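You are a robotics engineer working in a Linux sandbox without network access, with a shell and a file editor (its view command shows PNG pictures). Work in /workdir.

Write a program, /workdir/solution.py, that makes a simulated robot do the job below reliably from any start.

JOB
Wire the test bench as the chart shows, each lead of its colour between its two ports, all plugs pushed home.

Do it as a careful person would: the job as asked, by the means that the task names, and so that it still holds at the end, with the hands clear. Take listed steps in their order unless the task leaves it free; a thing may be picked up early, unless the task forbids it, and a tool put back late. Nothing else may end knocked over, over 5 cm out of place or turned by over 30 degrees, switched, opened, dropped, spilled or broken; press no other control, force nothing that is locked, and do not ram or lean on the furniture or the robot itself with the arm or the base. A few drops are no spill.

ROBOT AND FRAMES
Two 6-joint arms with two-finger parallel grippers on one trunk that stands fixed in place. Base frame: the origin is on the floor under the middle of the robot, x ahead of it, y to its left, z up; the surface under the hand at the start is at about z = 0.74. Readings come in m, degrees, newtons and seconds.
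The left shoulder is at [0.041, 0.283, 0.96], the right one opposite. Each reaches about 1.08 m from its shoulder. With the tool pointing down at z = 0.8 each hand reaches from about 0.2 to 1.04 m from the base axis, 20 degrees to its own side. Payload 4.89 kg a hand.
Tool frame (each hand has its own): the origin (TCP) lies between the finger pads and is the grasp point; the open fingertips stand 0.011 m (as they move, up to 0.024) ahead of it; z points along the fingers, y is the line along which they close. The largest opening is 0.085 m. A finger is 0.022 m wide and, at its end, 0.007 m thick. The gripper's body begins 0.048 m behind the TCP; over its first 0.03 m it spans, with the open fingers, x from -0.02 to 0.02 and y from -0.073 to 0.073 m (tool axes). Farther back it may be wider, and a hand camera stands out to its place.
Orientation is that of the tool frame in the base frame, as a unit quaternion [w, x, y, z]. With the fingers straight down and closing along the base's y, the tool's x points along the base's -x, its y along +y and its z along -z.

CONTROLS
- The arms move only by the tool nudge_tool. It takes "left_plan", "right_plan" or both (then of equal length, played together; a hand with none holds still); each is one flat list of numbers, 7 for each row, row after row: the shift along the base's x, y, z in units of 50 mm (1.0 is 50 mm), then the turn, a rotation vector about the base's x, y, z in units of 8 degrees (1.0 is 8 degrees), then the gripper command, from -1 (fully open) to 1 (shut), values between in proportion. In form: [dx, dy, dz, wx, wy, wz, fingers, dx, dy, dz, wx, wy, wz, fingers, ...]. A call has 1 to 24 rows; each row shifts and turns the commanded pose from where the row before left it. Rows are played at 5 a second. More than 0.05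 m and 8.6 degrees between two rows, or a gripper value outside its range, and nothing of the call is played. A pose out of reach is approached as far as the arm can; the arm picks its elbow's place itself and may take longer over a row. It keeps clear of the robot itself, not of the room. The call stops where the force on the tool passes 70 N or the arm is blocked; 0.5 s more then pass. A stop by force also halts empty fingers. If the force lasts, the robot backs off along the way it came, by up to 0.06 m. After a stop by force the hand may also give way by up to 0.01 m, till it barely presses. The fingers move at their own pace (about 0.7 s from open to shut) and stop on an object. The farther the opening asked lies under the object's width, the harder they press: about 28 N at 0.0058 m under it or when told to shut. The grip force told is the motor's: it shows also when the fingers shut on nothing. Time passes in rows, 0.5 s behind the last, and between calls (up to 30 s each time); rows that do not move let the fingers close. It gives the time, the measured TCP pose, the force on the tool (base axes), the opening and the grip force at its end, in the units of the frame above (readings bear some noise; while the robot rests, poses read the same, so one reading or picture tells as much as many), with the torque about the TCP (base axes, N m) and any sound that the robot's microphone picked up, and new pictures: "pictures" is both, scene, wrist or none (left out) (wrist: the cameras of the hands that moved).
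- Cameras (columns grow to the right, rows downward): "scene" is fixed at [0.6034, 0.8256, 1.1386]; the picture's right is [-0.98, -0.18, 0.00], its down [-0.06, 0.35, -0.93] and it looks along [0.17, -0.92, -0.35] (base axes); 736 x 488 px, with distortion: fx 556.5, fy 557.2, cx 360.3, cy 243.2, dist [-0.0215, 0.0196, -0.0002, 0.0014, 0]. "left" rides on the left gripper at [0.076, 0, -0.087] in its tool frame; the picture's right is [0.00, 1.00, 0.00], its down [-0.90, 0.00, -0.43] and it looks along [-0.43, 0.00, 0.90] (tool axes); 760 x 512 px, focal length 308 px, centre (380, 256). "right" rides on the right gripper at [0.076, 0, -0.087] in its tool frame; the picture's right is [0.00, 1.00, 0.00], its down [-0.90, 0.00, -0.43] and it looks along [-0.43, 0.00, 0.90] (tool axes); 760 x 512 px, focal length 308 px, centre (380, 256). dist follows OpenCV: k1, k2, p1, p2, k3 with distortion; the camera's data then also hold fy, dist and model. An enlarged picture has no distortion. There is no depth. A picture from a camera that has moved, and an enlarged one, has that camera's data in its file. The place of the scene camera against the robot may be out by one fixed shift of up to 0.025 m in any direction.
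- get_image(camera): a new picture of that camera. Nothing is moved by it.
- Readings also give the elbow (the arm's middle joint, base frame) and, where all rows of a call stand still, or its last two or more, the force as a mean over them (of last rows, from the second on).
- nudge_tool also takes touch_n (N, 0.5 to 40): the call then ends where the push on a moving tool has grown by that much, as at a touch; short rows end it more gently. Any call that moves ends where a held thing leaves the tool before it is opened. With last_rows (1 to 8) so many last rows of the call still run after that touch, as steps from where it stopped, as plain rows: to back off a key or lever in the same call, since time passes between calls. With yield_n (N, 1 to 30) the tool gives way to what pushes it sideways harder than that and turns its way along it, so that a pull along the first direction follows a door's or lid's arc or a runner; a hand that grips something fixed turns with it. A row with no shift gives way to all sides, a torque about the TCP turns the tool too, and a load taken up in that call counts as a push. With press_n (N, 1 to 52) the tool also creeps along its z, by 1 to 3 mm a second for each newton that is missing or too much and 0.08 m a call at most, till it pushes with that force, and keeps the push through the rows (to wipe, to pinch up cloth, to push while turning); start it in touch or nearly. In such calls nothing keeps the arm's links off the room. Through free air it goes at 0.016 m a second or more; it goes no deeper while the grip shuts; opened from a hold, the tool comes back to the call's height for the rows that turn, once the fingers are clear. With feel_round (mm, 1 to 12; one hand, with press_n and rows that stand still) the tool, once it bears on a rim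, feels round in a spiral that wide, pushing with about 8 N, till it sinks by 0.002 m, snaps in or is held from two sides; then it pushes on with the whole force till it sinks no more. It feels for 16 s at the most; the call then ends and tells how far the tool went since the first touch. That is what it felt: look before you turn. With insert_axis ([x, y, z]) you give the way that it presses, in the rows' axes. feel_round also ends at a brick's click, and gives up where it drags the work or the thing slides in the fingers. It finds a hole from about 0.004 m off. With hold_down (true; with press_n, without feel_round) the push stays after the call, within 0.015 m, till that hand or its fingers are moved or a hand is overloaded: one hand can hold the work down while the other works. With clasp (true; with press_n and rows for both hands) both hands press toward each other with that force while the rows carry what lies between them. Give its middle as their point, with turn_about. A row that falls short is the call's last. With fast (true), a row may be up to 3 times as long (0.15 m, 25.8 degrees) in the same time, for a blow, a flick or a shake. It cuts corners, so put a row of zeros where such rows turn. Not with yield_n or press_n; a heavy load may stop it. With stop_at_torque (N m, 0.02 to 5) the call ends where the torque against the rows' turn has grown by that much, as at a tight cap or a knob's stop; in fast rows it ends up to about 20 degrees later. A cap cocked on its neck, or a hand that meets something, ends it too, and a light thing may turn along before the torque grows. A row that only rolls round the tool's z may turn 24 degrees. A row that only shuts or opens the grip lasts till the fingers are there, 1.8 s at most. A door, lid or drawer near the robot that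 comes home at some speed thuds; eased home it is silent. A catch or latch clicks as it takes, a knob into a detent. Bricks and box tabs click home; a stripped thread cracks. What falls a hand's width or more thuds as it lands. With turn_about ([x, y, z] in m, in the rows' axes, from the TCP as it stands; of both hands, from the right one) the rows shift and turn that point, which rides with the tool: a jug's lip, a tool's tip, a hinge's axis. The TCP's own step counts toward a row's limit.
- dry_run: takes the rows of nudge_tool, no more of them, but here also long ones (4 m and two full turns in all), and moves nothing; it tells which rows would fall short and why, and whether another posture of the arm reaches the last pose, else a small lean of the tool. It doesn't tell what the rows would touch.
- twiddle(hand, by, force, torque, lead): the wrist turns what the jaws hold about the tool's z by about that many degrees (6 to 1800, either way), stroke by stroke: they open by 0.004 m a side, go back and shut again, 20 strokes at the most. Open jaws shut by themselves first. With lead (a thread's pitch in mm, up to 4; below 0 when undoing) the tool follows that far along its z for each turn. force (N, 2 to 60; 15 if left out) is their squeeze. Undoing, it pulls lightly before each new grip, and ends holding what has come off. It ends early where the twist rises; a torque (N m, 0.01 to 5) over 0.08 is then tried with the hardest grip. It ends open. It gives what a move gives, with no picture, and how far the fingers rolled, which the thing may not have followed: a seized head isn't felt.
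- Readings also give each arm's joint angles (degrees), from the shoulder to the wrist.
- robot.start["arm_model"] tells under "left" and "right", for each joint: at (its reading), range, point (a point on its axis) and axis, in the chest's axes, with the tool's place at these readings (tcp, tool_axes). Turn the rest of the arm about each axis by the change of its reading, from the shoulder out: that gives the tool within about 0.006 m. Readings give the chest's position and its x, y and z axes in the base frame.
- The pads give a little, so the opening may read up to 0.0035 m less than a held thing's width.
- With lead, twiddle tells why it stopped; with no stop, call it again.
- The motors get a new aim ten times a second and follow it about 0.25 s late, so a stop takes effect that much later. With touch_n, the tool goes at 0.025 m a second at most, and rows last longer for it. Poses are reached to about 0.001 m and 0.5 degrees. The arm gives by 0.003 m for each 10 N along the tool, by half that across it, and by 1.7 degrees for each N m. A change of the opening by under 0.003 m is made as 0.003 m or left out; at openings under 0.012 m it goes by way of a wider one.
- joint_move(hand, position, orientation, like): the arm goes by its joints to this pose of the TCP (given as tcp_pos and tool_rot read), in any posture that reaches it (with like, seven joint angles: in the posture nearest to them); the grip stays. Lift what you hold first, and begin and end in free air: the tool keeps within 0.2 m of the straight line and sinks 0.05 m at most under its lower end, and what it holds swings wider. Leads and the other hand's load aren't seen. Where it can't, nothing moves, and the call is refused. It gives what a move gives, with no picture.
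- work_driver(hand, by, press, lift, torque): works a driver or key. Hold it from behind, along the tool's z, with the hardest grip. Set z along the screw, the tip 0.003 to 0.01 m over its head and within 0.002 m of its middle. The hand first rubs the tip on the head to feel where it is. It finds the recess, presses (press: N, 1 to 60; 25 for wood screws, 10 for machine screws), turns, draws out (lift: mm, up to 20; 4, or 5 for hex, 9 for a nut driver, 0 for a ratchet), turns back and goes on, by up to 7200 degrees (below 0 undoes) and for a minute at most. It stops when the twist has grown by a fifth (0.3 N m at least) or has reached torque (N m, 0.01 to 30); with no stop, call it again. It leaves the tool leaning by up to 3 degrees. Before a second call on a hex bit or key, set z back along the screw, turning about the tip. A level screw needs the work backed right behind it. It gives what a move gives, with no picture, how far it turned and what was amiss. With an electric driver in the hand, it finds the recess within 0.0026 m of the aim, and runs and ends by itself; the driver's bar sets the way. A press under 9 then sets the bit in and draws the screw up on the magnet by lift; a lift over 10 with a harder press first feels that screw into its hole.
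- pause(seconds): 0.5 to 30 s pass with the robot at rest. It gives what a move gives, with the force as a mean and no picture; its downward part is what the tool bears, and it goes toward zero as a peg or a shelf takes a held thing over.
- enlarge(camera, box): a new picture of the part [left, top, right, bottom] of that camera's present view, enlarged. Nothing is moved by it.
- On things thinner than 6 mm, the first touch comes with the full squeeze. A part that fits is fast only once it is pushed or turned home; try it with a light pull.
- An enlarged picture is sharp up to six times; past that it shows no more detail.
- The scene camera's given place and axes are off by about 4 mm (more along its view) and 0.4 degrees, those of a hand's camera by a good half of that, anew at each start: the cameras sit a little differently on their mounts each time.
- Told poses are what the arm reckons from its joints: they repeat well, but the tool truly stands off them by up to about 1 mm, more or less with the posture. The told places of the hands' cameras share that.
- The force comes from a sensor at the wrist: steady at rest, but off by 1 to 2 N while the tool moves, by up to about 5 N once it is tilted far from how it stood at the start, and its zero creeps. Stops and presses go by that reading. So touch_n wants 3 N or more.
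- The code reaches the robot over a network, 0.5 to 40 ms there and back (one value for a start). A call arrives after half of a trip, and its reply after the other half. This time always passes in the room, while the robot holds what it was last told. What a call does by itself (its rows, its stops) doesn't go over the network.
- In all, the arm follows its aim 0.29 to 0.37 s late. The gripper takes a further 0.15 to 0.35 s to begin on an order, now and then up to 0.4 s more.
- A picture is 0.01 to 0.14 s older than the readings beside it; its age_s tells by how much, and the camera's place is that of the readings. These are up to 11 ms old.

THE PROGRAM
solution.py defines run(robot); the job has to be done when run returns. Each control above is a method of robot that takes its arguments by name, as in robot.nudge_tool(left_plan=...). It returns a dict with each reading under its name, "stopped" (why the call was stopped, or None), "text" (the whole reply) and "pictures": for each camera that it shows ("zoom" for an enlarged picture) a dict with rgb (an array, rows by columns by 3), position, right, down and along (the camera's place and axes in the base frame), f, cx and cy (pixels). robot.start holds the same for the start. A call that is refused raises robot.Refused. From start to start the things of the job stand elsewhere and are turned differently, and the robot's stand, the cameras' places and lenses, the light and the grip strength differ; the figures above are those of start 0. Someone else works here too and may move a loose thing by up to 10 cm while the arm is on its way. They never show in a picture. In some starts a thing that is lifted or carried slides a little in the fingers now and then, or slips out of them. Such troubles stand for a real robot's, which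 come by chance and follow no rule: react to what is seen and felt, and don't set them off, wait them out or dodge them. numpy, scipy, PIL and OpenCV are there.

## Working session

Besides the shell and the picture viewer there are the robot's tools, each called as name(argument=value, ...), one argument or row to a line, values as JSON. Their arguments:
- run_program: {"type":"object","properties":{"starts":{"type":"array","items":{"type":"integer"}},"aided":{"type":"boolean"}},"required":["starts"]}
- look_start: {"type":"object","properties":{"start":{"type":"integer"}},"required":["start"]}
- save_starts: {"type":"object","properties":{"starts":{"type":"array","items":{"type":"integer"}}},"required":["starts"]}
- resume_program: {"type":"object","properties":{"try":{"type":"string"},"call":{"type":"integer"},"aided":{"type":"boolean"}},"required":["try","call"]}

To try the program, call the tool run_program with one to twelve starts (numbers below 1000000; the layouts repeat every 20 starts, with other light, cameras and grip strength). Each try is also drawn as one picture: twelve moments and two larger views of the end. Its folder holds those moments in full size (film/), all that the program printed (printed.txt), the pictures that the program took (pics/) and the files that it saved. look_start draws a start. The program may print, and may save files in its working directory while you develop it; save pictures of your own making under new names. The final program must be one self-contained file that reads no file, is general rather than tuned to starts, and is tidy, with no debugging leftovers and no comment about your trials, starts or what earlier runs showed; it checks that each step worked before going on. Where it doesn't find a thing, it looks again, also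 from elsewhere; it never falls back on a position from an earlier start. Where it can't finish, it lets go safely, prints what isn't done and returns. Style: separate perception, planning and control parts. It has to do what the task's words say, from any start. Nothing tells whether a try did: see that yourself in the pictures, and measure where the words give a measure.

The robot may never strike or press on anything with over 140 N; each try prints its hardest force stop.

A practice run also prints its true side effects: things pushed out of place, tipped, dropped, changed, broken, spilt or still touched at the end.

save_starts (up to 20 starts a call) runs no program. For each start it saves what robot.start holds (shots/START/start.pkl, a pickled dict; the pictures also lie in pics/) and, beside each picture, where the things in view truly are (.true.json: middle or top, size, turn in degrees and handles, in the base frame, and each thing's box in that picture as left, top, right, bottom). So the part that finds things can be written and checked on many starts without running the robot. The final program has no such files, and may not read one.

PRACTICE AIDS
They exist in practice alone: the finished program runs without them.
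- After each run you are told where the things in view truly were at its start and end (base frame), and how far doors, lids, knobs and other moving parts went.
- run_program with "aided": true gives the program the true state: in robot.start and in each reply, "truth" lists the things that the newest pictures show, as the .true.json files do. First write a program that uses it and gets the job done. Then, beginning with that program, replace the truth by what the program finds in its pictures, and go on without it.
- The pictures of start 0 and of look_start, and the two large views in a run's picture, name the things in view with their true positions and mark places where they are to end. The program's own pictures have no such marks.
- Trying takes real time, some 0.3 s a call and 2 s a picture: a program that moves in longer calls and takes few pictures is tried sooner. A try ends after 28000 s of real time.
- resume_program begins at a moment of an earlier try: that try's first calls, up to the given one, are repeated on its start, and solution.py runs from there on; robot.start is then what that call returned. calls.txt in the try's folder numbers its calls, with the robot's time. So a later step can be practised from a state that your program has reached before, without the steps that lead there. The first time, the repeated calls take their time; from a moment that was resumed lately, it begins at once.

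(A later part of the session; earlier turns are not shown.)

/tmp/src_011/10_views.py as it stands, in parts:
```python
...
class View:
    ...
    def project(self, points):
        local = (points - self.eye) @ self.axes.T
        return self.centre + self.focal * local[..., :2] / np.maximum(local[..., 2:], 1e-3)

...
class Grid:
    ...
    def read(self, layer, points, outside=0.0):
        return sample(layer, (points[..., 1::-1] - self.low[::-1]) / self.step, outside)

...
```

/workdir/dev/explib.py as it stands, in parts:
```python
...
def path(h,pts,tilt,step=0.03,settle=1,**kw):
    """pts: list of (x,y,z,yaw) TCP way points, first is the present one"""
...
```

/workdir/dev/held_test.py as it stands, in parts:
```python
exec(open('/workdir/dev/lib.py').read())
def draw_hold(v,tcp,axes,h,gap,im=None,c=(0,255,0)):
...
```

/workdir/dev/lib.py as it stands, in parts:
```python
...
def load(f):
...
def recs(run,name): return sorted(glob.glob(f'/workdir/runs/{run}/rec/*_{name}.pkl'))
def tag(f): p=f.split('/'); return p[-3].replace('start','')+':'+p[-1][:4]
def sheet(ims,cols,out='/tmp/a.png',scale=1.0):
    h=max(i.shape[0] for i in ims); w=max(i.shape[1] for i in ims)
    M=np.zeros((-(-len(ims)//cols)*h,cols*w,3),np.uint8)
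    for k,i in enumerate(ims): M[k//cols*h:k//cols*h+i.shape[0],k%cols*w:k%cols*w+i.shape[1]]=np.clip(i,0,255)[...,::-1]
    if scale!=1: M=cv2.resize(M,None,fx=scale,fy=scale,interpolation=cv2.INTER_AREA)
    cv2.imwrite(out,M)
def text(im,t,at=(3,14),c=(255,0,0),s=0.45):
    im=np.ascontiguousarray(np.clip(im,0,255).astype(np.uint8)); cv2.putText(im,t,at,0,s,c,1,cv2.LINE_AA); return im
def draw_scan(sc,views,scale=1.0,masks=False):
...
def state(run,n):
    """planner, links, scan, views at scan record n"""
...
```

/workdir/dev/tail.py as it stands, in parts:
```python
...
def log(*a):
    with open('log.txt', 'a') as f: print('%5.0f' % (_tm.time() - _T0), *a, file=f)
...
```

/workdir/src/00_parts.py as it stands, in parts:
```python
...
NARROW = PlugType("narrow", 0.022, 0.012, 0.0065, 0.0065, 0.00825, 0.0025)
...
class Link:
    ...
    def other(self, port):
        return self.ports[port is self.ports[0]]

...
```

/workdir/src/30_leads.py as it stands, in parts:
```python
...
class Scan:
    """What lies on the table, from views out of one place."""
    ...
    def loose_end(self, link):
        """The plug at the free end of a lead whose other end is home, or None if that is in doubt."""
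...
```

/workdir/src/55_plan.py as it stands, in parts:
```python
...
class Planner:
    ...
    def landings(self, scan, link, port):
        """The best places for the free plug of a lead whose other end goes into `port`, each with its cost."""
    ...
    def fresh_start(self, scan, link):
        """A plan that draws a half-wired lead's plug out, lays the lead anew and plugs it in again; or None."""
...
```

run_program(
  starts=[0,14,1,12,19,7],
)

```text
start 0: the program ran to its end; ended at 1200 s after 665 calls; force stops 0; side effects: none; picture: runs/012_start0/film.png
truly, at the start (base frame, m): white charging lead middle [0.811, 0.204, 0.744]; wide plug middle [0.768, 0.365, 0.744], turned 15.0 degrees; narrow plug middle [0.863, 0.049, 0.745], turned -156.0 degrees; white charging lead middle [0.736, 0.182, 0.742]; wide plug middle [0.72, 0.348, 0.744], turned 5.0 degrees; narrow plug middle [0.751, 0.018, 0.743], turned -175.0 degrees; white charging lead middle [0.822, 0.045, 0.743]; wide plug middle [0.826, 0.21, 0.744], turned 5.0 degrees; narrow plug middle [0.801, -0.118, 0.743], turned 172.0 degrees; white charging lead middle [0.849, 0.101, 0.742]; wide plug middle [0.847, 0.268, 0.744], turned 1.0 degrees; narrow plug middle [0.853, -0.063, 0.743], turned -178.0 degrees; red test lead middle [0.638, -0.337, 0.743]; red test plug middle [0.639, -0.169, 0.744], turned 0.0 degrees; red test plug middle [0.637, -0.504, 0.744], turned 180.0 degrees; black test lead middle [0.737, -0.381, 0.743]
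truly, at the end (base frame, m): white charging lead middle [0.655, -0.082, 0.744]; wide plug middle [0.661, 0.084, 0.745], turned -1.0 degrees; narrow plug middle [0.648, -0.246, 0.744], turned -180.0 degrees; white charging lead middle [0.747, 0.066, 0.754]; wide plug middle [0.893, 0.119, 0.78], turned -90.0 degrees; narrow plug middle [0.676, -0.052, 0.747], turned -162.0 degrees; white charging lead middle [0.82, 0.097, 0.76]; wide plug middle [0.893, 0.011, 0.78], turned -90.0 degrees; narrow plug middle [0.893, 0.193, 0.78], turned -90.0 degrees; white charging lead middle [0.821, -0.051, 0.763]; wide plug middle [0.893, 0.047, 0.78], turned -90.0 degrees; narrow plug middle [0.893, -0.146, 0.78], turned -91.0 degrees; red test lead middle [0.81, -0.285, 0.762]; red test plug middle [0.894, -0.225, 0.78], turned -90.0 degrees; red test plug middle [0.894, -0.356, 0.78], turned -90.0 degrees; black test lead middle [0.808, -0.284, 0.76]
39 setbacks; ['Not done: the white lead from hub port 2 to the red phone.']

start 14: the program ran to its end; ended at 800 s after 422 calls; force stops 0; side effects: none; picture: runs/012_start14/film.png
truly, at the start (base frame, m): white charging lead middle [0.715, 0.237, 0.742]; wide plug middle [0.773, 0.393, 0.744], turned -20.0 degrees; narrow plug middle [0.657, 0.082, 0.743], turned 160.0 degrees; white charging lead middle [0.861, 0.099, 0.743]; wide plug middle [0.875, 0.264, 0.744], turned 4.0 degrees; narrow plug middle [0.841, -0.063, 0.743], turned 179.0 degrees; white charging lead middle [0.874, 0.168, 0.743]; wide plug middle [0.86, 0.335, 0.744], turned 1.0 degrees; narrow plug middle [0.89, 0.004, 0.744], turned -177.0 degrees; white charging lead middle [0.856, 0.224, 0.744]; wide plug middle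 [0.841, 0.39, 0.744], turned 0.0 degrees; narrow plug middle [0.893, 0.065, 0.746], turned -160.0 degrees; red test lead middle [0.658, -0.187, 0.743]; red test plug middle [0.671, -0.02, 0.744], turned -4.0 degrees; red test plug middle [0.646, -0.354, 0.744], turned 176.0 degrees; black test lead middle [0.734, -0.274, 0.743]
truly, at the end (base frame, m): white charging lead middle [0.819, 0.075, 0.761]; wide plug middle [0.893, 0.169, 0.78], turned -90.0 degrees; narrow plug middle [0.893, -0.013, 0.78], turned -90.0 degrees; white charging lead middle [0.822, -0.001, 0.76]; wide plug middle [0.893, 0.097, 0.78], turned -90.0 degrees; narrow plug middle [0.893, -0.097, 0.78], turned -90.0 degrees; white charging lead middle [0.823, 0.226, 0.76]; wide plug middle [0.893, 0.133, 0.78], turned -90.0 degrees; narrow plug middle [0.893, 0.328, 0.78], turned -90.0 degrees; white charging lead middle [0.819, 0.147, 0.761]; wide plug middle [0.893, 0.061, 0.78], turned -90.0 degrees; narrow plug middle [0.891, 0.243, 0.78], turned -90.0 degrees; red test lead middle [0.809, -0.236, 0.763]; red test plug middle [0.894, -0.175, 0.78], turned -90.0 degrees; red test plug middle [0.894, -0.306, 0.78], turned -90.0 degrees; black test lead middle [0.806, -0.234, 0.761]
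0 setbacks; ['All eight leads are wired as the chart shows.']

start 1: the program ran to its end; ended at 2584 s after 1352 calls; force stops 0; side effects: tb usb0 lead a on the floor; tb usb0 lead b on the floor; picture: runs/012_start1/film.png
truly, at the start (base frame, m): white charging lead middle [0.697, 0.178, 0.742]; wide plug middle [0.734, 0.341, 0.744], turned -13.0 degrees; narrow plug middle [0.661, 0.018, 0.743], turned 167.0 degrees; white charging lead middle [0.834, 0.172, 0.742]; wide plug middle [0.836, 0.339, 0.744], turned -1.0 degrees; narrow plug middle [0.831, 0.008, 0.743], turned 179.0 degrees; white charging lead middle [0.756, 0.074, 0.742]; wide plug middle [0.784, 0.238, 0.744], turned -10.0 degrees; narrow plug middle [0.728, -0.089, 0.743], turned 170.0 degrees; white charging lead middle [0.853, 0.098, 0.743]; wide plug middle [0.84, 0.265, 0.747], turned 3.0 degrees; narrow plug middle [0.869, -0.066, 0.743], turned -174.0 degrees; red test lead middle [0.694, -0.39, 0.743]; red test plug middle [0.71, -0.223, 0.744], turned -5.0 degrees; red test plug middle [0.679, -0.557, 0.744], turned 175.0 degrees; black test lead middle [0.845, -0.412, 0.743]
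truly, at the end (base frame, m): white charging lead middle [0.48, 0.266, 0.007]; wide plug middle [0.389, 0.401, 0.011], turned -141.0 degrees; narrow plug middle [0.536, 0.118, 0.007], turned 2.0 degrees; white charging lead middle [0.684, 0.006, 0.747]; wide plug middle [0.756, 0.148, 0.748], turned -125.0 degrees; narrow plug middle [0.706, -0.134, 0.746], turned 56.0 degrees; white charging lead middle [0.828, -0.048, 0.76]; wide plug middle [0.893, 0.047, 0.779], turned -89.0 degrees; narrow plug middle [0.893, -0.147, 0.78], turned -90.0 degrees; white charging lead middle [0.725, 0.127, 0.749]; wide plug middle [0.785, -0.016, 0.748], turned -124.0 degrees; narrow plug middle [0.749, 0.274, 0.746], turned 126.0 degrees; red test lead middle [0.811, -0.28, 0.762]; red test plug middle [0.894, -0.356, 0.78], turned -90.0 degrees; red test plug middle [0.894, -0.225, 0.78], turned -90.0 degrees; black test lead middle [0.807, -0.284, 0.761]
74 setbacks; ['Not done: the white lead from hub port 4 to the yellow phone.']

start 12: the program ran to its end; ended at 768 s after 414 calls; force stops 0; side effects: none; picture: runs/012_start12/film.png
truly, at the start (base frame, m): white charging lead middle [0.785, 0.135, 0.745]; wide plug middle [0.726, 0.291, 0.744], turned 18.0 degrees; narrow plug middle [0.838, -0.022, 0.744], turned -166.0 degrees; white charging lead middle [0.768, 0.136, 0.743]; wide plug middle [0.798, 0.299, 0.744], turned -10.0 degrees; narrow plug middle [0.739, -0.026, 0.743], turned 171.0 degrees; white charging lead middle [0.766, 0.066, 0.743]; wide plug middle [0.784, 0.23, 0.748], turned -22.0 degrees; narrow plug middle [0.78, -0.098, 0.743], turned -176.0 degrees; white charging lead middle [0.818, 0.007, 0.742]; wide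 plug middle [0.84, 0.172, 0.744], turned -8.0 degrees; narrow plug middle [0.795, -0.156, 0.743], turned 172.0 degrees; red test lead middle [0.665, -0.293, 0.743]; red test plug middle [0.652, -0.126, 0.744], turned 4.0 degrees; red test plug middle [0.677, -0.46, 0.744], turned -176.0 degrees; black test lead middle [0.802, -0.37, 0.743]
truly, at the end (base frame, m): white charging lead middle [0.82, 0.047, 0.759]; wide plug middle [0.893, -0.039, 0.78], turned -90.0 degrees; narrow plug middle [0.892, 0.143, 0.78], turned -90.0 degrees; white charging lead middle [0.821, 0.125, 0.762]; wide plug middle [0.893, 0.033, 0.78], turned -90.0 degrees; narrow plug middle [0.893, 0.226, 0.78], turned -90.0 degrees; white charging lead middle [0.819, -0.024, 0.763]; wide plug middle [0.893, 0.069, 0.78], turned -90.0 degrees; narrow plug middle [0.893, -0.113, 0.78], turned -90.0 degrees; white charging lead middle [0.821, -0.101, 0.763]; wide plug middle [0.893, -0.003, 0.78], turned -90.0 degrees; narrow plug middle [0.893, -0.197, 0.781], turned -90.0 degrees; red test lead middle [0.809, -0.335, 0.761]; red test plug middle [0.894, -0.275, 0.78], turned -90.0 degrees; red test plug middle [0.894, -0.406, 0.78], turned -90.0 degrees; black test lead middle [0.809, -0.332, 0.763]
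0 setbacks; ['All eight leads are wired as the chart shows.']

start 19: the program ran to its end; ended at 751 s after 400 calls; force stops 0; side effects: none; picture: runs/012_start19/film.png
truly, at the start (base frame, m): white charging lead middle [0.689, 0.101, 0.742]; wide plug middle [0.717, 0.265, 0.744], turned -10.0 degrees; narrow plug middle [0.661, -0.062, 0.743], turned 170.0 degrees; white charging lead middle [0.808, 0.098, 0.744]; wide plug middle [0.81, 0.264, 0.744], turned -9.0 degrees; narrow plug middle [0.843, -0.061, 0.747], turned -159.0 degrees; white charging lead middle [0.812, 0.037, 0.742]; wide plug middle [0.86, 0.197, 0.744], turned -18.0 degrees; narrow plug middle [0.776, -0.124, 0.743], turned 168.0 degrees; white charging lead middle [0.826, -0.032, 0.745]; wide plug middle [0.725, 0.091, 0.745], turned 58.0 degrees; narrow plug middle [0.877, -0.186, 0.743], turned -169.0 degrees; red test lead middle [0.69, -0.421, 0.743]; red test plug middle [0.695, -0.254, 0.744], turned -1.0 degrees; red test plug middle [0.686, -0.589, 0.744], turned 179.0 degrees; black test lead middle [0.808, -0.464, 0.743]
truly, at the end (base frame, m): white charging lead middle [0.822, 0.076, 0.762]; wide plug middle [0.893, -0.017, 0.78], turned -90.0 degrees; narrow plug middle [0.893, 0.177, 0.78], turned -90.0 degrees; white charging lead middle [0.82, -0.003, 0.76]; wide plug middle [0.893, -0.089, 0.78], turned -90.0 degrees; narrow plug middle [0.893, 0.093, 0.78], turned -90.0 degrees; white charging lead middle [0.82, -0.075, 0.76]; wide plug middle [0.893, 0.019, 0.78], turned -90.0 degrees; narrow plug middle [0.893, -0.163, 0.78], turned -90.0 degrees; white charging lead middle [0.822, -0.152, 0.76]; wide plug middle [0.893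, -0.053, 0.78], turned -90.0 degrees; narrow plug middle [0.893, -0.247, 0.78], turned -90.0 degrees; red test lead middle [0.81, -0.386, 0.763]; red test plug middle [0.894, -0.456, 0.78], turned -90.0 degrees; red test plug middle [0.894, -0.325, 0.78], turned -90.0 degrees; black test lead middle [0.808, -0.384, 0.76]
0 setbacks; ['All eight leads are wired as the chart shows.']

start 7: the program ran to its end; ended at 762 s after 404 calls; force stops 0; side effects: none; picture: runs/012_start7/film.png
truly, at the start (base frame, m): white charging lead middle [0.722, 0.167, 0.742]; wide plug middle [0.728, 0.334, 0.744], turned -2.0 degrees; narrow plug middle [0.717, 0.003, 0.743], turned 178.0 degrees; white charging lead middle [0.863, 0.085, 0.742]; wide plug middle [0.872, 0.252, 0.744], turned -4.0 degrees; narrow plug middle [0.851, -0.079, 0.743], turned 177.0 degrees; white charging lead middle [0.806, 0.186, 0.742]; wide plug middle [0.775, 0.35, 0.744], turned 13.0 degrees; narrow plug middle [0.831, 0.024, 0.743], turned -173.0 degrees; white charging lead middle [0.807, 0.202, 0.743]; wide plug middle [0.848, 0.362, 0.744], turned -10.0 degrees; narrow plug middle [0.778, 0.042, 0.743], turned 179.0 degrees; red test lead middle [0.68, -0.367, 0.743]; red test plug middle [0.685, -0.2, 0.744], turned -2.0 degrees; red test plug middle [0.675, -0.535, 0.744], turned 178.0 degrees; black test lead middle [0.735, -0.335, 0.743]
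truly, at the end (base frame, m): white charging lead middle [0.819, 0.025, 0.761]; wide plug middle [0.893, 0.119, 0.78], turned -90.0 degrees; narrow plug middle [0.893, -0.062, 0.78], turned -90.0 degrees; white charging lead middle [0.823, -0.051, 0.76]; wide plug middle [0.893, 0.047, 0.78], turned -90.0 degrees; narrow plug middle [0.893, -0.147, 0.78], turned -90.0 degrees; white charging lead middle [0.82, 0.099, 0.76]; wide plug middle [0.893, 0.011, 0.78], turned -90.0 degrees; narrow plug middle [0.893, 0.194, 0.78], turned -90.0 degrees; white charging lead middle [0.821, 0.176, 0.763]; wide plug middle [0.893, 0.083, 0.78], turned -90.0 degrees; narrow plug middle [0.893, 0.278, 0.78], turned -90.0 degrees; red test lead middle [0.809, -0.287, 0.763]; red test plug middle [0.894, -0.356, 0.78], turned -90.0 degrees; red test plug middle [0.894, -0.225, 0.78], turned -90.0 degrees; black test lead middle [0.806, -0.284, 0.761]
0 setbacks; ['All eight leads are wired as the chart shows.']
```

```bash
cd /workdir; cat > dev/story.sh <<'E'
#!/bin/bash
# story.sh run [from] [count]: compact story of a try
grep -E 'PUSH.*False|SETBACK|>> |<< empty|Traceback|heard: .*(pop|thud)|REC [0-9]+ scan' runs/$1/log.txt | grep -v make_safe | awk '/REC/{last=$3; if(!p){p=$3}; next} {printf "[%s] %s\n", p, $0; p=""}' | sed -E 's/ +/ /g; s/plug_in //; s/ roll 0//; s/ landing None//; s/!! SETBACK/!!/; s/ rough False//; s/white //' | cut -c1-130 | awk '{k=$0; sub(/^[^ ]* [0-9]+ /,"",k); if(k==prev){n++}else{if(n)print "   x" n+1; n=0; print}; prev=k}' | tail -n +${2:-1} | head -${3:-200}
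E
chmod +x dev/story.sh; echo == 0; dev/story.sh 012_start0 1 45; echo == 1; dev/story.sh 012_start1 1 75
```

```text
== 0
[] 1 >> survey 
[8] 56 >> right blue test (0.852,-0.468,-87) -> the right blue socket roll -20 landing [ 0.7048 -0.2833 0. ]
[12] 105 >> right RESET -> the right blue socket roll -20 landing [ 0.7042 -0.2834 0. ]
[] 119 mv r t97 21 [ 0.8483 -0.5091 0.0613] -0.2 20.1 -20.0 F [ 0.9 0.5 -0.1] gap 0.0099 heard: pop
[30] 170 >> right blue test (0.723,-0.322,66) -> the left blue socket
[34] 175 !! something lies in the fingers' way
[36] 182 >> right blue test (0.723,-0.322,66) -> the left blue socket
[40] 186 !! something lies in the fingers' way
[42] 193 >> right RESET -> the right blue socket roll -20 landing [ 0.8192 -0.2331 0. ]
[] 208 mv r t158 21 [ 0.8486 -0.5099 0.0623] -0.4 19.9 -20.0 F [ 1.4 0.4 -0.8] gap 0.0099 heard: pop
[52] 264 >> right blue test (0.802,-0.273,60) -> the left blue socket
[56] 315 >> right yellow test (0.775,-0.125,91) -> the right yellow socket roll -12 landing [ 0.7045 -0.2431 0. ]
[68] 373 >> right RESET -> the right yellow socket roll -12 landing [ 0.8186 -0.1929 0. ]
[] 386 mv r t273 21 [ 0.8487 -0.4723 0.0629] 0.0 16.7 -12.3 F [0.8 0.7 0. ] gap 0.0099 heard: pop
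[86] 427 >> right yellow test (0.786,-0.225,79) -> the left yellow socket
[90] 467 >> right black test (0.753,-0.213,86) -> the right black socket landing [ 0.7225 -0.0696 0. ]
[102] 517 >> right RESET -> the right black socket landing [ 0.7698 -0.0478 0. ]
[] 528 mv r t389 21 [ 0.8462 -0.3183 0.0633] 0.2 19.9 -0.6 F [1. 0.1 0.3] gap 0.0099 heard: pop
[120] 566 >> right black test (0.754,-0.068,89) -> the left black socket
[124] 600 >> right red test (0.642,-0.499,-90) -> the right red socket landing [ 0.7251 -0.1037 0. ]
[136] 644 >> right RESET -> the right red socket landing [ 0.7699 -0.0817 0. ]
[] 657 mv r t502 21 [ 0.8481 -0.3524 0.0638] -0.3 17.4 -0.0 F [0.5 0.6 1.1] gap 0.0099 heard: pop
[154] 695 >> right red test (0.763,-0.102,84) -> the left red socket
[158] 734 >> clear left wide (0.849,0.273,90) -> [0.6604 0.2035] yaw 100
[170] 770 >> clear left wide (0.769,0.369,103) -> [0.66 0.0835] yaw 90
[176] 802 >> left wide (0.827,0.215,94) -> hub port 4 landing [0.7929 0.2934 0. ]
[182] 852 >> left RESET -> hub port 4 landing [0.7018 0.2495 0. ]
[] 864 mv l t691 21 [0.8453 0.0142 0.064 ] 0.4 18.6 0.2 F [-0. 0.7 0.2] gap 0.0161 heard: pop
[200] 904 >> left RESET -> hub port 4 landing [0.7928 0.2933 0. ]
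[] 915 mv l t728 21 [0.8448 0.0146 0.0649] 0.2 20.0 0.1 F [-0.4 1.1 -0.2] gap 0.0161 heard: pop
[210] 954 >> left narrow (0.767,0.269,85) -> the yellow phone
[214] 996 >> right wide (0.662,0.206,100) -> hub port 3 landing [ 0.7232 -0.198 0. ]
[226] 1048 >> right RESET -> hub port 3 landing [ 0.7478 -0.2096 0. ]
[] 1060 mv r t843 21 [0.8457 0.0513 0.0623] -0.4 23.9 0.0 F [0.2 0. 0.7] gap 0.0161 heard: pop
[244] 1103 >> right narrow (0.751,-0.202,-89) -> the pink phone
[248] 1147 >> left wide (0.722,0.353,95) -> hub port 1 landing [ 0.7011 -0.1119 0. ]
[260] 1198 >> left RESET -> hub port 1 landing [ 0.7016 -0.1119 0. ]
[] 1209 mv l t956 21 [0.8433 0.1228 0.0639] 0.1 21.2 -0.2 F [ 0.6 0.8 -0.3] gap 0.0161 heard: pop
[278] 1246 !! no plug was found that can be taken
   x12
[] 1316 >> recheck 0
[] 1316 >> empty_among 
[] 1334 << empty_among []
[352] 1340 !! no plug was found that can be taken
   x12
== 1
[] 0 >> survey 
[8] 57 >> rake right yellow test (0.867,-0.135,85) from [ 0.8759 -0.1763 0.0263] to [ 0.818 -0.1763 0.0263]
[12] 80 >> right blue test (0.814,-0.460,-94) -> the right blue socket roll -20 landing [ 0.7672 -0.2524 0. ]
[16] 132 >> right blue test (0.758,-0.269,92) -> the left blue socket
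[28] 169 PUSH right test False from [-5.4 -0.2 -0.8] to [ 0.4 -0.2 -0.4] port [ 0.9065 -0.3911 0.04 ] tilt 16 prot 3.4
[44] 210 >> right yellow test (0.819,-0.134,91) -> the right yellow socket roll -12 landing [ 0.7672 -0.212 0. ]
[48] 287 >> right RESET -> the right yellow socket roll -12 landing [ 0.7913 -0.2036 0. ]
[] 302 mv r t214 21 [ 0.8438 -0.4774 0.0624] 0.1 20.8 -12.0 F [-0.5 1.3 -0.6] gap 0.01 heard: pop
[66] 358 >> right yellow test (0.801,-0.235,71) -> the left yellow socket
[70] 405 >> right red test (0.734,-0.250,83) -> the right red socket landing [ 0.7914 -0.0788 0. ]
[82] 459 >> right red test (0.758,-0.111,86) -> the left red socket
[94] 503 >> rake right black test (0.873,-0.250,75) from [ 0.877 -0.2754 0.0263] to [ 0.8229 -0.2754 0.0263]
[106] 521 >> right black test (0.817,-0.245,90) -> the right black socket landing [ 0.7875 -0.0416 0. ]
[110] 580 >> right black test (0.764,-0.072,88) -> the left black socket
[122] 611 PUSH right test False from [-5. 0.3 0.3] to [8.6 0.5 0. ] port [ 0.9067 -0.2662 0.04 ] tilt 19 prot 2.7
[] 612 >> push_again test
[132] 628 >> clear left wide (0.844,0.265,93) -> [0.7326 0.1575] yaw 80
[136] 641 !! the fingers did not get a proper hold
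[138] 650 >> clear left wide (0.835,0.340,88) -> [0.7176 0.1175] yaw 80
[142] 694 >> clear left wide (0.782,0.240,79) -> [ 0.748 -0.1575] yaw -90
[148] 731 >> left wide (0.845,0.266,89) -> hub port 4 landing [0.7647 0.2823 0. ]
[154] 784 >> left RESET -> hub port 4 landing [0.7909 0.29 0. ]
[] 796 mv l t623 21 [0.843 0.011 0.0634] 0.5 21.0 -0.1 F [ 0.1 -0.1 -1.5] gap 0.0159 heard: pop
[172] 837 >> left RESET -> hub port 4 landing [0.8158 0.2959 0. ]
[] 848 mv l t664 21 [0.8427 0.0115 0.0632] 0.1 22.3 0.1 F [ 0.9 -0.7 -1. ] gap 0.0159 heard: pop
[182] 888 >> left narrow (0.752,0.230,57) -> the yellow phone
[186] 904 !! the fingers did not get a proper hold
[188] 910 >> left narrow (0.753,0.229,56) -> the yellow phone
[192] 924 !! the fingers did not get a proper hold
[194] 930 >> left RESET -> hub port 4 landing [0.744 0.2718 0. ]
[] 943 mv l t747 21 [0.8429 0.0121 0.0638] 0.2 22.5 -0.0 F [ 0.4 0.1 -1.3] gap 0.0159 heard: pop
[204] 985 >> left RESET -> hub port 4 landing [0.7906 0.2902 0. ]
[] 998 mv l t786 21 [0.8424 0.0107 0.0636] 0.2 23.2 -0.0 F [ 0.6 -0.6 -0.9] gap 0.0159 heard: pop
[214] 1044 >> left RESET -> hub port 4 landing [0.7004 0.2459 0. ]
[] 1058 mv l t827 21 [0.8431 0.0113 0.0638] -0.0 23.1 -0.1 F [-0.1 -0.6 -1.4] gap 0.0159 heard: pop
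[224] 1102 >> left narrow (0.687,0.216,78) -> the yellow phone
[228] 1116 !! the fingers did not get a proper hold
[230] 1122 >> left narrow (0.691,0.216,74) -> the yellow phone
[234] 1132 !! the fingers came down on something
[236] 1139 >> left RESET -> hub port 4 landing [0.7215 0.2598 0. ]
[] 1155 mv l t905 21 [0.8431 0.0106 0.0641] 0.1 23.8 -0.1 F [ 0.6 -0.1 -1.7] gap 0.0159 heard: pop
[246] 1202 >> left RESET -> hub port 4 landing [0.7667 0.2821 0. ]
[] 1215 mv l t945 21 [0.8434 0.0122 0.0661] -0.3 22.8 0.2 F [ 0.4 -0.6 -0.9] gap 0.0159 heard: pop
[256] 1257 >> left narrow (0.740,0.230,51) -> the yellow phone
[260] 1265 !! the fingers came down on something
[262] 1271 >> left RESET -> hub port 4 landing [0.815 0.2961 0. ]
[] 1285 mv l t1002 21 [0.8437 0.0114 0.0668] 0.2 23.7 0.3 F [ 0.2 -0.5 -1.3] gap 0.0159 heard: pop
[272] 1330 >> left RESET -> hub port 4 landing [0.6803 0.2301 0. ]
[] 1343 mv l t1044 21 [0.8435 0.0115 0.0671] -0.2 22.8 0.2 F [ 0.6 -0.4 -1.3] gap 0.0159 heard: pop
[282] 1388 !! no plug was found that can be taken
[286] 1392 >> left RESET -> hub port 4 landing [0.7432 0.2718 0. ]
[] 1406 mv l t1087 21 [0.8426 0.0117 0.0681] 0.4 26.6 -0.2 F [ 0.4 -0.3 -1.3] gap 0.0159 heard: pop
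[296] 1450 >> left RESET -> hub port 4 landing [0.7004 0.2458 0. ]
[] 1463 mv l t1127 21 [0.8428 0.0113 0.0686] 0.1 28.5 -0.4 F [ 0.5 -0.7 -1. ] gap 0.0159 heard: pop
[306] 1503 >> left RESET -> hub port 4 landing [0.7903 0.2901 0. ]
[] 1516 mv l t1167 21 [0.8431 0.011 0.0676] 0.2 29.7 0.3 F [ 0.5 -1.1 -1.4] gap 0.0159 heard: pop
[316] 1555 >> left RESET -> hub port 4 landing [0.7206 0.2599 0. ]
[] 1565 mv l t1209 21 [0.8418 0.0114 0.0675] -0.3 33.0 0.2 F [ 0.3 -1. -1.2] gap 0.0159 heard: pop
[] 1593 !! the plug does not show clearly in the fingers
[326] 1611 >> right wide (0.746,-0.159,-84) -> hub port 3 landing [ 0.7193 -0.2014 0. ]
[330] 1668 >> right narrow (0.685,-0.176,-105) -> the pink phone
[342] 1701 PUSH right narrow False from [-5.2 -0. -0.3] to [ 6.6 -0. -1.4] port [ 0.9069 -0.1478 0.04 ] tilt 25 prot 3.1
[] 1702 >> push_again narrow
[352] 1717 >> left wide (0.737,0.341,77) -> hub port 2 landing [0.6984 0.3185 0. ]
[356] 1775 !! no plug was found that can be taken
[368] 1779 >> left RESET -> hub port 2 landing [0.7211 0.3317 0. ]
[] 1793 mv l t1387 21 [0.8435 0.0836 0.063 ] -0.3 21.1 -0.1 F [ 0.3 -0.7 -1.2] gap 0.0159 heard: pop
[378] 1835 !! no plug was found that can be taken
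[382] 1839 >> left RESET -> hub port 2 landing [0.6808 0.3021 0. ]
[] 1852 mv l t1430 21 [0.8428 0.0832 0.063 ] 0.2 22.5 0.3 F [ 0.4 -0.1 -1.5] gap 0.0159 heard: pop
[392] 1892 !! no plug was found that can be taken
[396] 1897 >> left RESET -> hub port 2 landing [0.7001 0.3179 0. ]
[] 1910 mv l t1474 21 [0.844 0.0832 0.0644] 0.2 22.4 0.1 F [ 0.6 -0.6 -1.4] gap 0.0159 heard: pop
[406] 1956 !! no plug was found that can be taken
[410] 1962 >> left RESET -> hub port 2 landing [0.7216 0.3318 0. ]
```

```bash
cd /workdir; cat > dev/scans.py <<'E'
"""python3 dev/scans.py run:n,n,n [run:n...] [-c cols] [-s scale]"""
exec(open('/workdir/dev/lib.py').read())
A=sys.argv[1:]; opt=lambda k,d: float(A[A.index(k)+1]) if k in A else d
ims=[]
for a in A:
    if ':' not in a: continue
    run,ns=a.split(':')
    for n in map(int,ns.split(',')):
        f=[f for f in recs(run,'scan')+recs(run,'close') if int(os.path.basename(f)[:4])==n][0]
        d=load(f); sc=Scan(*d); im=draw_scan(sc,d[0],opt('-s',0.45)); 
        if 'close' not in f: im=im[:,:int(1300*opt('-s',0.45))] if '-w' not in A else im
        ims.append(text(im,tag(f)))
sheet(ims,int(opt('-c',2)))
E
python3 dev/scans.py 012_start0:158,170,176,200,248,278 012_start1:132,138,142,148,154,172,182,224,256,356 -c 3 -s 0.42
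```

```text
(no output)
```

View /tmp/a.png

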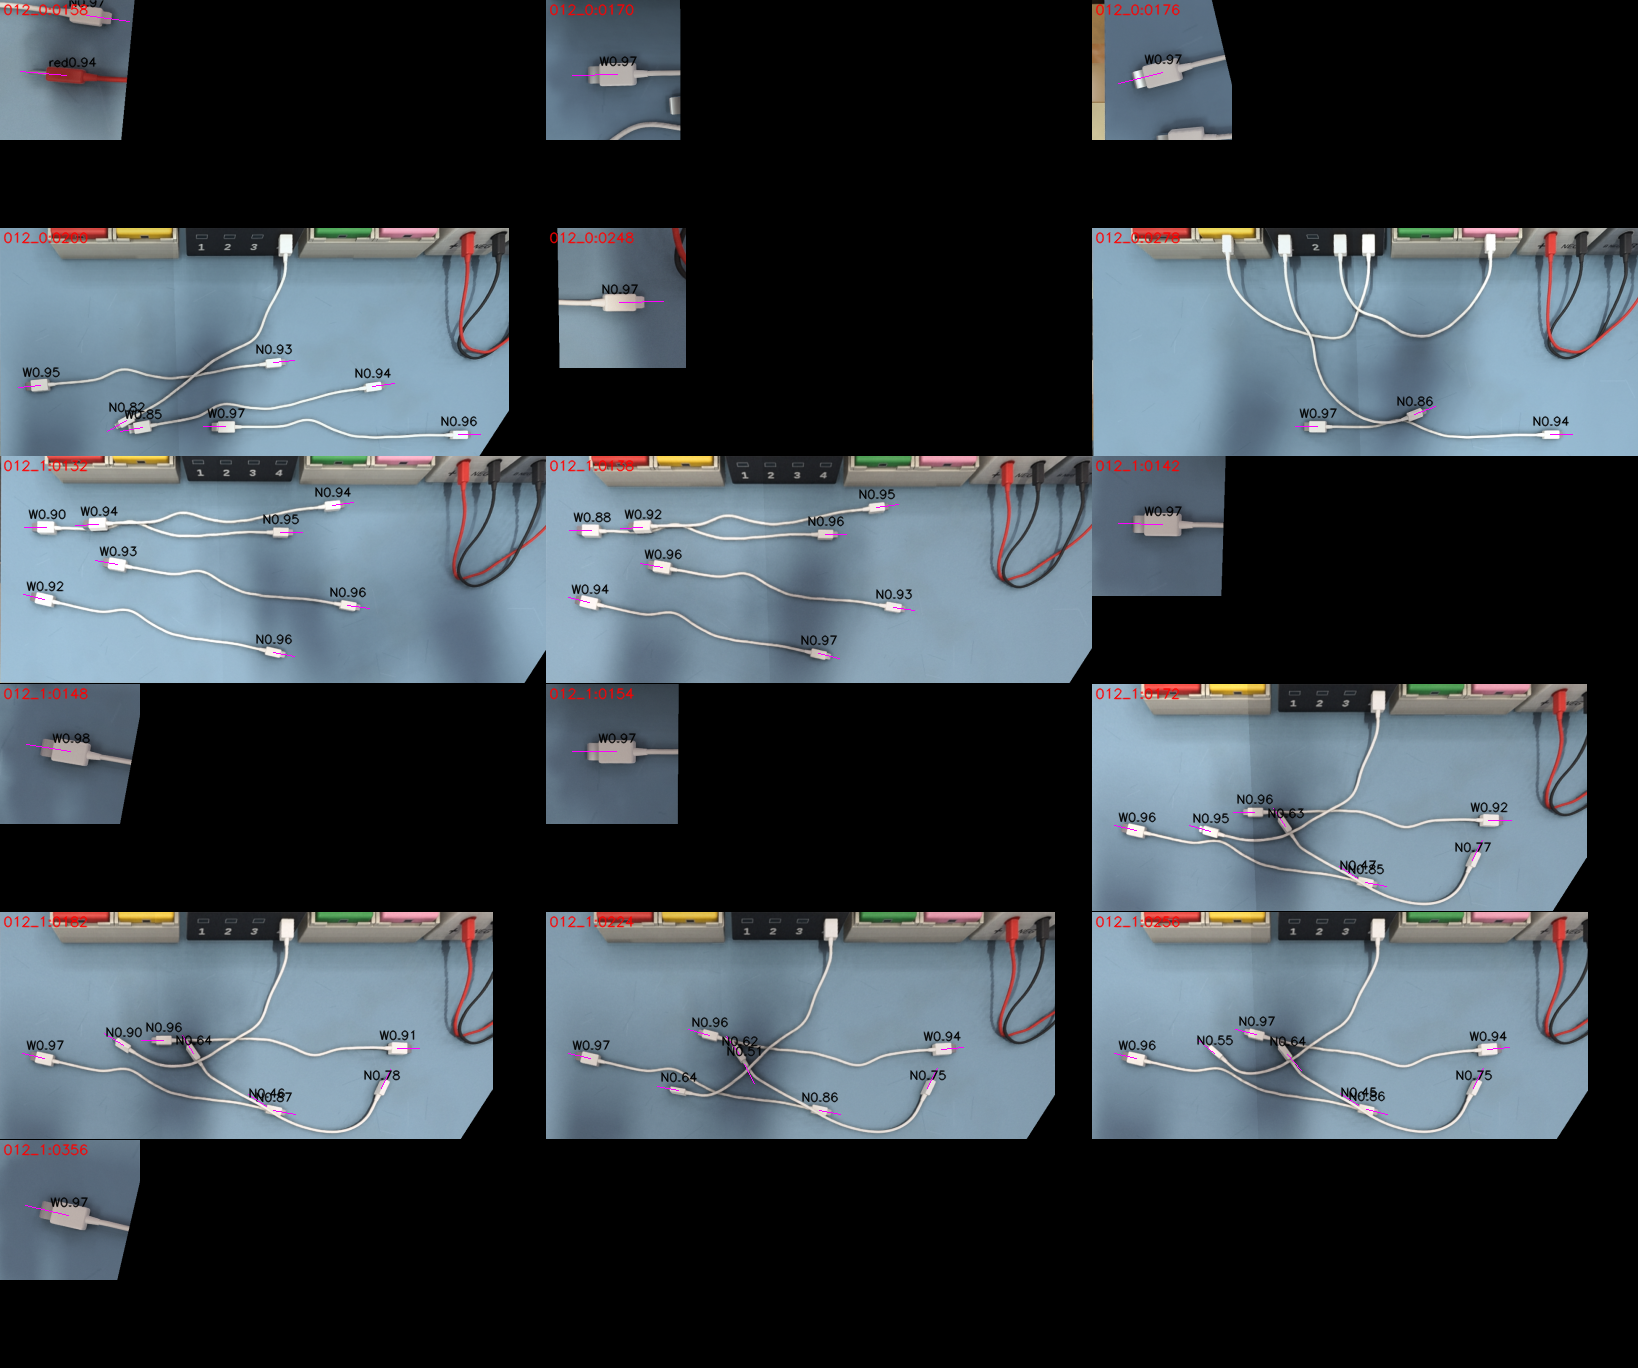

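```bash
cd /workdir; sed -i "s/awk '\/REC\/{last=\$3; if(!p){p=\$3}; next}/awk '\/REC\/{p=\$3; next}/" dev/story.sh; grep -n "REC.*scan" runs/012_start1/log.txt | sed -n 20,30p | cut -c1-60; sed -n '/650 >> clear/,/694 >> clear/p' runs/012_start1/log.txt | grep mv | cut -c1-150; cat > /tmp/t.py <<'E'
exec(open('/workdir/dev/lib.py').read())
P,links,sc,vs=state('012_start0',282); link=[l for l in links if len(l.open_ports)==1][0]; port=link.other(*link.open_ports)
print(link,sc.loose_end(link),P.landings(sc,link,port),port.seat[0].side,port.seat[1],P.fresh_start(sc,link))
E
python3 /tmp/t.py; python3 dev/scans.py 012_start1:144,150,162,204 -c 2 -s 0.6
```

```text
256:  625 REC 132 scan whiN(0.728,-0.091,-99|0.96|0.00) whiN
265:  635 REC 136 scan whiW(0.840,0.266,93|0.95|0.00)
278:  646 REC 138 scan whiN(0.659,0.016,-102|0.97|0.00) whiW
286:  654 REC 142 scan whiW(0.836,0.339,89|0.97|0.00)
298:  690 REC 144 scan whiN(0.659,0.016,-102|0.97|0.13) whiW
305:  699 REC 148 scan whiW(0.784,0.239,80|0.98|0.00)
317:  729 REC 150 scan whiN(0.659,0.016,-102|0.97|0.13) whiN
324:  735 REC 154 scan whiW(0.846,0.266,90|0.97|0.00)
342:  784 REC 162 scan whiN(0.757,0.173,88|0.97|0.00) whiW(0
361:  836 REC 172 scan whiW(0.732,0.343,77|0.96|0.00) whiN(0
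380:  888 REC 182 scan whiW(0.732,0.342,77|0.97|0.00) whiN(0
  654    mv l t501 16 [0.8357 0.3708 0.126 ] 88.1 20.1 -0.1 F [1.3 1.3 0.1] gap 0.0237  
  655    mv l t503 5 [0.836  0.3364 0.038 ] 89.0 3.8 -0.0 F [ 0.3  0.5 -0.7] gap 0.0237  
  659    mv l t506 11 [0.836  0.3364 0.0252] 89.0 3.8 -0.0 F [0.3 0.4 0.6] gap 0.0237 {'touch_n': 4.0} stopped in row 10 (left hand): the force on the
  660    mv l t507 1 [0.8359 0.3364 0.0255] 89.0 3.8 -0.0 F [0.3 0.6 0. ] gap 0.0237  
  661    mv l t509 0 [0.836  0.3364 0.0255] 89.0 3.8 -0.0 F [0.6 0.5 0.1] gap 0.0159  
  673    mv l t517 32 [0.7    0.0136 0.1104] 80.2 4.2 0.0 F [ 0.4  0.6 -0.9] gap 0.0159  
  676    mv l t519 7 [0.717  0.1171 0.0435] 79.7 4.1 0.1 F [ 0.2  0.1 -1. ] gap 0.0159  
  678    mv l t521 6 [0.7173 0.1171 0.0274] 79.7 4.1 0.1 F [ 1. -0.  0.] gap 0.0159 {'touch_n': 4.0} 
  680    mv l t522 0 [0.7173 0.1171 0.0274] 79.7 4.1 0.1 F [ 0.9 -0.1  0.1] gap 0.0237  
  682    mv l t524 3 [0.7166 0.1128 0.087 ] 79.7 4.1 0.1 F [ 0.5  0.6 -0.8] gap 0.0237  
  687    mv l t527 12 [0.7235 0.0659 0.3216] 0.1 6.0 -0.0 F [-0.3  0.1 -0.8] gap 0.0851  
white lead from hub port 1 to the green phone Plug(colour='white', kind=PlugType(name='narrow', length=0.022, width=0.012, height=0.0065, tip_length=0.0065, tip_width=0.00825, tip_height=0.0025), position=array([ 0.6786, -0.0509,  0.0032]), yaw=np.float64(-70.7659574468085), score=0.7942842245101929) [(np.float64(0.0044232003702782095), array([ 0.7231, -0.1261,  0.    ])), (np.float64(0.01658151804842055), array([ 0.7453, -0.1381,  0.    ])), (np.float64(0.041444325972348456), array([ 0.7685, -0.1482,  0.    ])), (np.float64(0.08677329695224761), array([ 0.7925, -0.1563,  0.    ])), (np.float64(0.1856109300851822), array([ 0.8171, -0.1622,  0.    ]))] left Pose(position=array([0.8827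, 0.1222, 0.0638]), yaw=np.float64(0.2969168800201576), tilt=np.float64(22.26011606890455), roll=np.float64(-0.13458283214529462)) None
```

View /tmp/a.png

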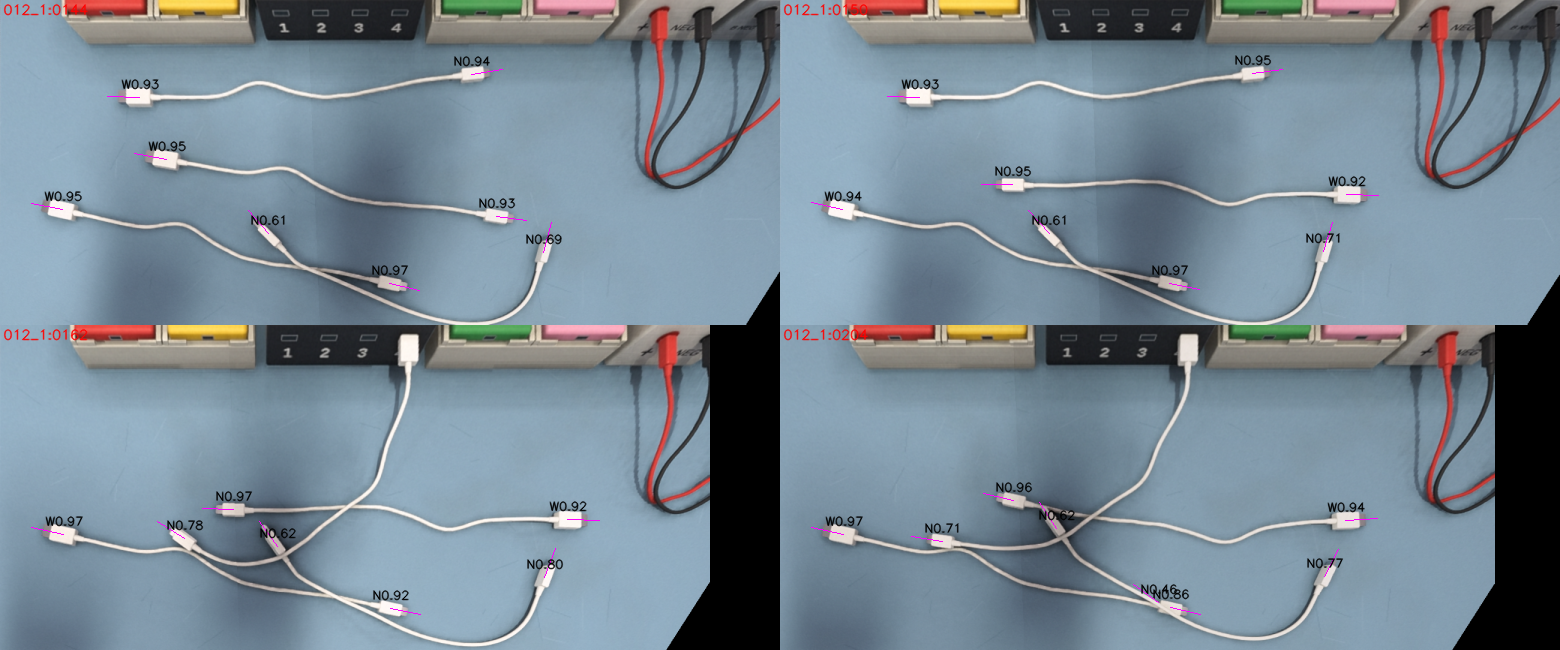

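```bash
cd /workdir; dev/story.sh 012_start1 76 40 | grep -v "RESET\|heard: pop"; grep -B1 -A3 "PUSH left narrow" runs/012_start14/log.txt | cut -c1-190 | head -12; cat > /tmp/t.py <<'E'
exec(open('/workdir/dev/lib.py').read())
ims=[]
for run in ('012_start14','011_start8'):
  for f in recs(run,'locate_port')[-16:]:
    v,port,r=load(f)
    if port.kind is NARROW:
        c=v.project(port.position).astype(int); ims.append(text(v.rgb[max(c[1]-90,0):c[1]+130,max(c[0]-110,0):c[0]+110],tag(f)+' '+port.name[4:9]))
sheet(ims,4)
E
python3 /tmp/t.py
```

```text
[420] 2030 !! no plug was found that can be taken
[434] 2097 !! no plug was found that can be taken
[448] 2167 !! no plug was found that can be taken
[462] 2239 !! no plug was found that can be taken
[476] 2302 !! no plug was found that can be taken
[490] 2364 !! no plug was found that can be taken
[504] 2419 !! no plug was found that can be taken
[518] 2476 !! no plug was found that can be taken
[] 2526 >> recheck 0
[] 2526 >> empty_among 
[] 2541 << empty_among []
[554] 2547 !! no plug was found that can be taken
[568] 2605 !! no plug was found that can be taken
[582] 2654 !! no plug was found that can be taken
[596] 2705 !! no plug was found that can be taken
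  657    mv l t517 17 [0.8866 0.3265 0.0648] -0.3 19.2 0.0 F [ 0.9  1.2 -0.9] gap 0.012 {'touch_n': 21.0} stopped in row 17 (left hand): the force on the tool changed by as much as was asked
  657 PUSH left narrow True from [-5.3  0.   0.2] to [ 8.8  0.1 -0.3] port [0.9055 0.3263 0.04  ] tilt 20 prot 2.9
  658    mv l t518 0 [0.8873 0.3267 0.065 ] -0.3 19.9 0.0 F [ 0.6 -0.3  0.6] gap 0.02  
  659    mv l t520 3 [0.8671 0.327  0.1209] -0.3 19.9 0.0 F [ 1.3  0.8 -0.6] gap 0.02  
  661    mv l t523 9 [0.7218 0.1139 0.3217] 0.2 6.0 0.2 F [ 0.8  1.6 -1.1] gap 0.0853  
--
  747    mv l t592 17 [0.8798 0.2424 0.0645] -0.3 19.5 0.0 F [-0.4  0.9 -0.5] gap 0.0125 {'touch_n': 21.0} stopped in row 12 (left hand): the force on the tool changed by as much as was aske
  747 PUSH left narrow False from [-5.   0.7 -0.1] to [ 2.7 -0.1 -0.3] port [0.9054 0.2423 0.04  ] tilt 20 prot 3.4
  750    mv l t594 5 [0.8578 0.2425 0.0649] -0.2 19.8 -0.2 F [ 1.5  1.3 -0.5] gap 0.0125  
  753    mv l t595 4 [0.789  0.2427 0.0633] 0.2 20.0 -0.3 F [ 1.7  1.2 -0.3] gap 0.0125  
  756 REC 166 measure_hold front [-12.3654  -0.0968  30.1183] tilt 18.0 prot 3.1 share 0.70 1.9s
--
```

View /tmp/a.png

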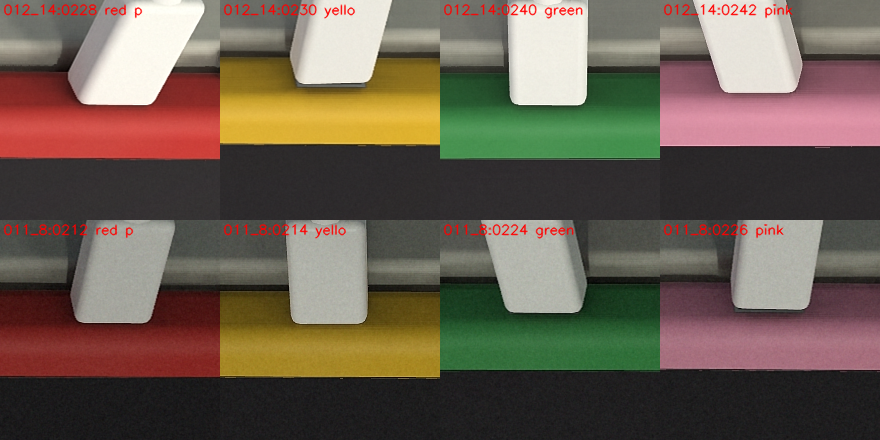

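```bash
cd /workdir; sed -n '/747 PUSH/,/>> /p' runs/012_start14/log.txt | cut -c1-135,225-270 | head -24; grep -B2 "604 PUSH" runs/011_start8/log.txt | cut -c1-135,225-270; echo; grep -h "PUSH.*True" runs/012_start*/log.txt | tr -d '[]' | awk '{k=$3" "$4; printf "%s %s\n",k,$11}' | sort | awk '{a[$1" "$2]=a[$1" "$2]" "$3} END{for(k in a)print k":"a[k]}' | cut -c1-400
```

```text
  747 PUSH left narrow False from [-5.   0.7 -0.1] to [ 2.7 -0.1 -0.3] port [0.9054 0.2423 0.04  ] tilt 20 prot 3.4
  750    mv l t594 5 [0.8578 0.2425 0.0649] -0.2 19.8 -0.2 F [ 1.5  1.3 -0.5] gap 0.0125  
  753    mv l t595 4 [0.789  0.2427 0.0633] 0.2 20.0 -0.3 F [ 1.7  1.2 -0.3] gap 0.0125  
  756 REC 166 measure_hold front [-12.3654  -0.0968  30.1183] tilt 18.0 prot 3.1 share 0.70 1.9s
  758 REC 168 locate_port (array([0.9094, 0.2425, 0.0385]), 0.916961307319735) 0.1s
  761    mv l t599 5 [0.862  0.2426 0.0628] -0.2 18.1 0.4 F [0.9 1.1 0.1] gap 0.0125  
  761 REC 170 locate_port (array([0.9077, 0.2422, 0.0385]), 0.8757429243504865) 0.0s
  763    mv l t601 1 [0.8705 0.2419 0.063 ] -0.2 18.1 0.4 F [ 0.7  1.  -0.3] gap 0.0125  
  765    mv l t602 1 [0.8755 0.242  0.0639] -0.2 18.1 0.4 F [ 1.   1.1 -0.4] gap 0.0125  
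  769    mv l t605 17 [0.8845 0.2424 0.0632] -0.2 17.6 0.3 F [ 5.   0.3 -1.6] gap 0.012 {'touch_n': 21.0} stopped in row 12 (left hand)he row's line, as far along as the tool got he
  769 PUSH left narrow True from [-4.6 -0.2  0.6] to [ 4.2  0.1 -0.3] port [0.9077 0.2422 0.0385] tilt 18 prot 3.1
  770    mv l t606 0 [0.8831 0.2422 0.0635] -0.2 18.2 0.4 F [ 1.2  0.2 -0.4] gap 0.02  
  771    mv l t608 3 [0.865  0.2421 0.1206] -0.2 18.3 0.4 F [ 1.2  0.6 -0.2] gap 0.02  
  772    mv l t610 8 [0.7228 0.1142 0.3212] -0.2 6.0 0.1 F [ 0.7  0.9 -0.7] gap 0.0853  
  775 REC 172 scan whiN(0.735,0.055,91|0.97|0.00) whiN(0.657,0.080,-110|0.97|0.00) whiW(0.689,-0.273,-100|0.96|0.00) whiW(0.774,0.396,7
  775 TRACE white [ 1.9 30. ] [[0.735, 0.055], [0.657, 0.08]]
  775 TRACE white [30.   1.8] [[0.735, 0.055], [0.657, 0.08]]
  776 PLAN Plugging [2, 2] 0.5s
  776 >> plug_in right white wide (0.689,-0.273,-100) -> hub port 3 roll 0 landing [ 0.7444 -0.1643  0.    ]
  599    mv r t583 1 [ 0.8744 -0.1538  0.0656] 0.0 18.6 -0.1 F [-0.6 -0.1  0.5] gap 0.012  
  604    mv r t586 17 [ 0.8862 -0.1531  0.0647] -0.1 18.1 -0.3 F [-2.4  0.7 -0.6] gap 0.012 {'touch_n': 21.0} stopped in row 16 (right  on the row's line, as far along as the tool g
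  604 PUSH right narrow True from [-4.7 -0.2  0.3] to [ 6.9  0.3 -0.9] port [ 0.9043 -0.1534  0.04  ] tilt 19 prot 0.5

left narrow: 10.2 4.2 7. 7.9 8.3 8.8 9.1 9.5 9.6
right wide: 10.6 10.7 11.1 9. 9.1 9.4 9.7 9.7 9.9
right test: 11.3 12.7 12.7 12.9 13.1 13.1 13.4 13.4 13.5 13.5 13.5 13.5 13.5 13.6 13.6 13.6 13.7 13.7 13.7 13.7 13.7 13.8 13.8 13.8 13.9 13.9 13.9 13.9 13.9 14. 14. 14.1 14.1 14.1 14.1 14.1 14.1 14.1 14.2 14.3 14.3 14.3 14.3 14.3 14.3 14.4 14.4 14.4 14.6 14.6 14.8 14.9 15. 15.
right narrow: 6.3 6.8 7.7 8.1 8.1 8.1 8.8 8.9 9.6 9.8
left wide: 10. 10.1 10.2 10.2 10.3 10.4 10.4 10.5 10.7 11.3 11.4 11.4 12. 8.1 8.3 8.4 8.7 8.8 8.9 8.9 9. 9.1 9.1 9.1 9.2 9.2 9.3 9.3 9.3 9.3 9.4 9.4 9.4 9.5 9.5 9.5 9.6 9.6 9.6 9.6 9.6 9.6 9.6 9.7 9.9 9.9 9.9
```

```bash
cd /workdir; python3 dev/scans.py 012_start1:352,364,378,392 012_start0:30,48 -c 3 -s 0.42
```

```text
Traceback (most recent call last):
  File "/workdir/dev/scans.py", line 9, in <module>
    f=[f for f in recs(run,'scan')+recs(run,'close') if int(os.path.basename(f)[:4])==n][0]
      ~~~~~~~~~~~~~~~~~~~~~~~~~~~~~~~~~~~~~~~~~~~~~~~~~~~~~~~~~~~~~~~~~~~~~~~~~~~~~~~~~~^^^
IndexError: list index out of range
```

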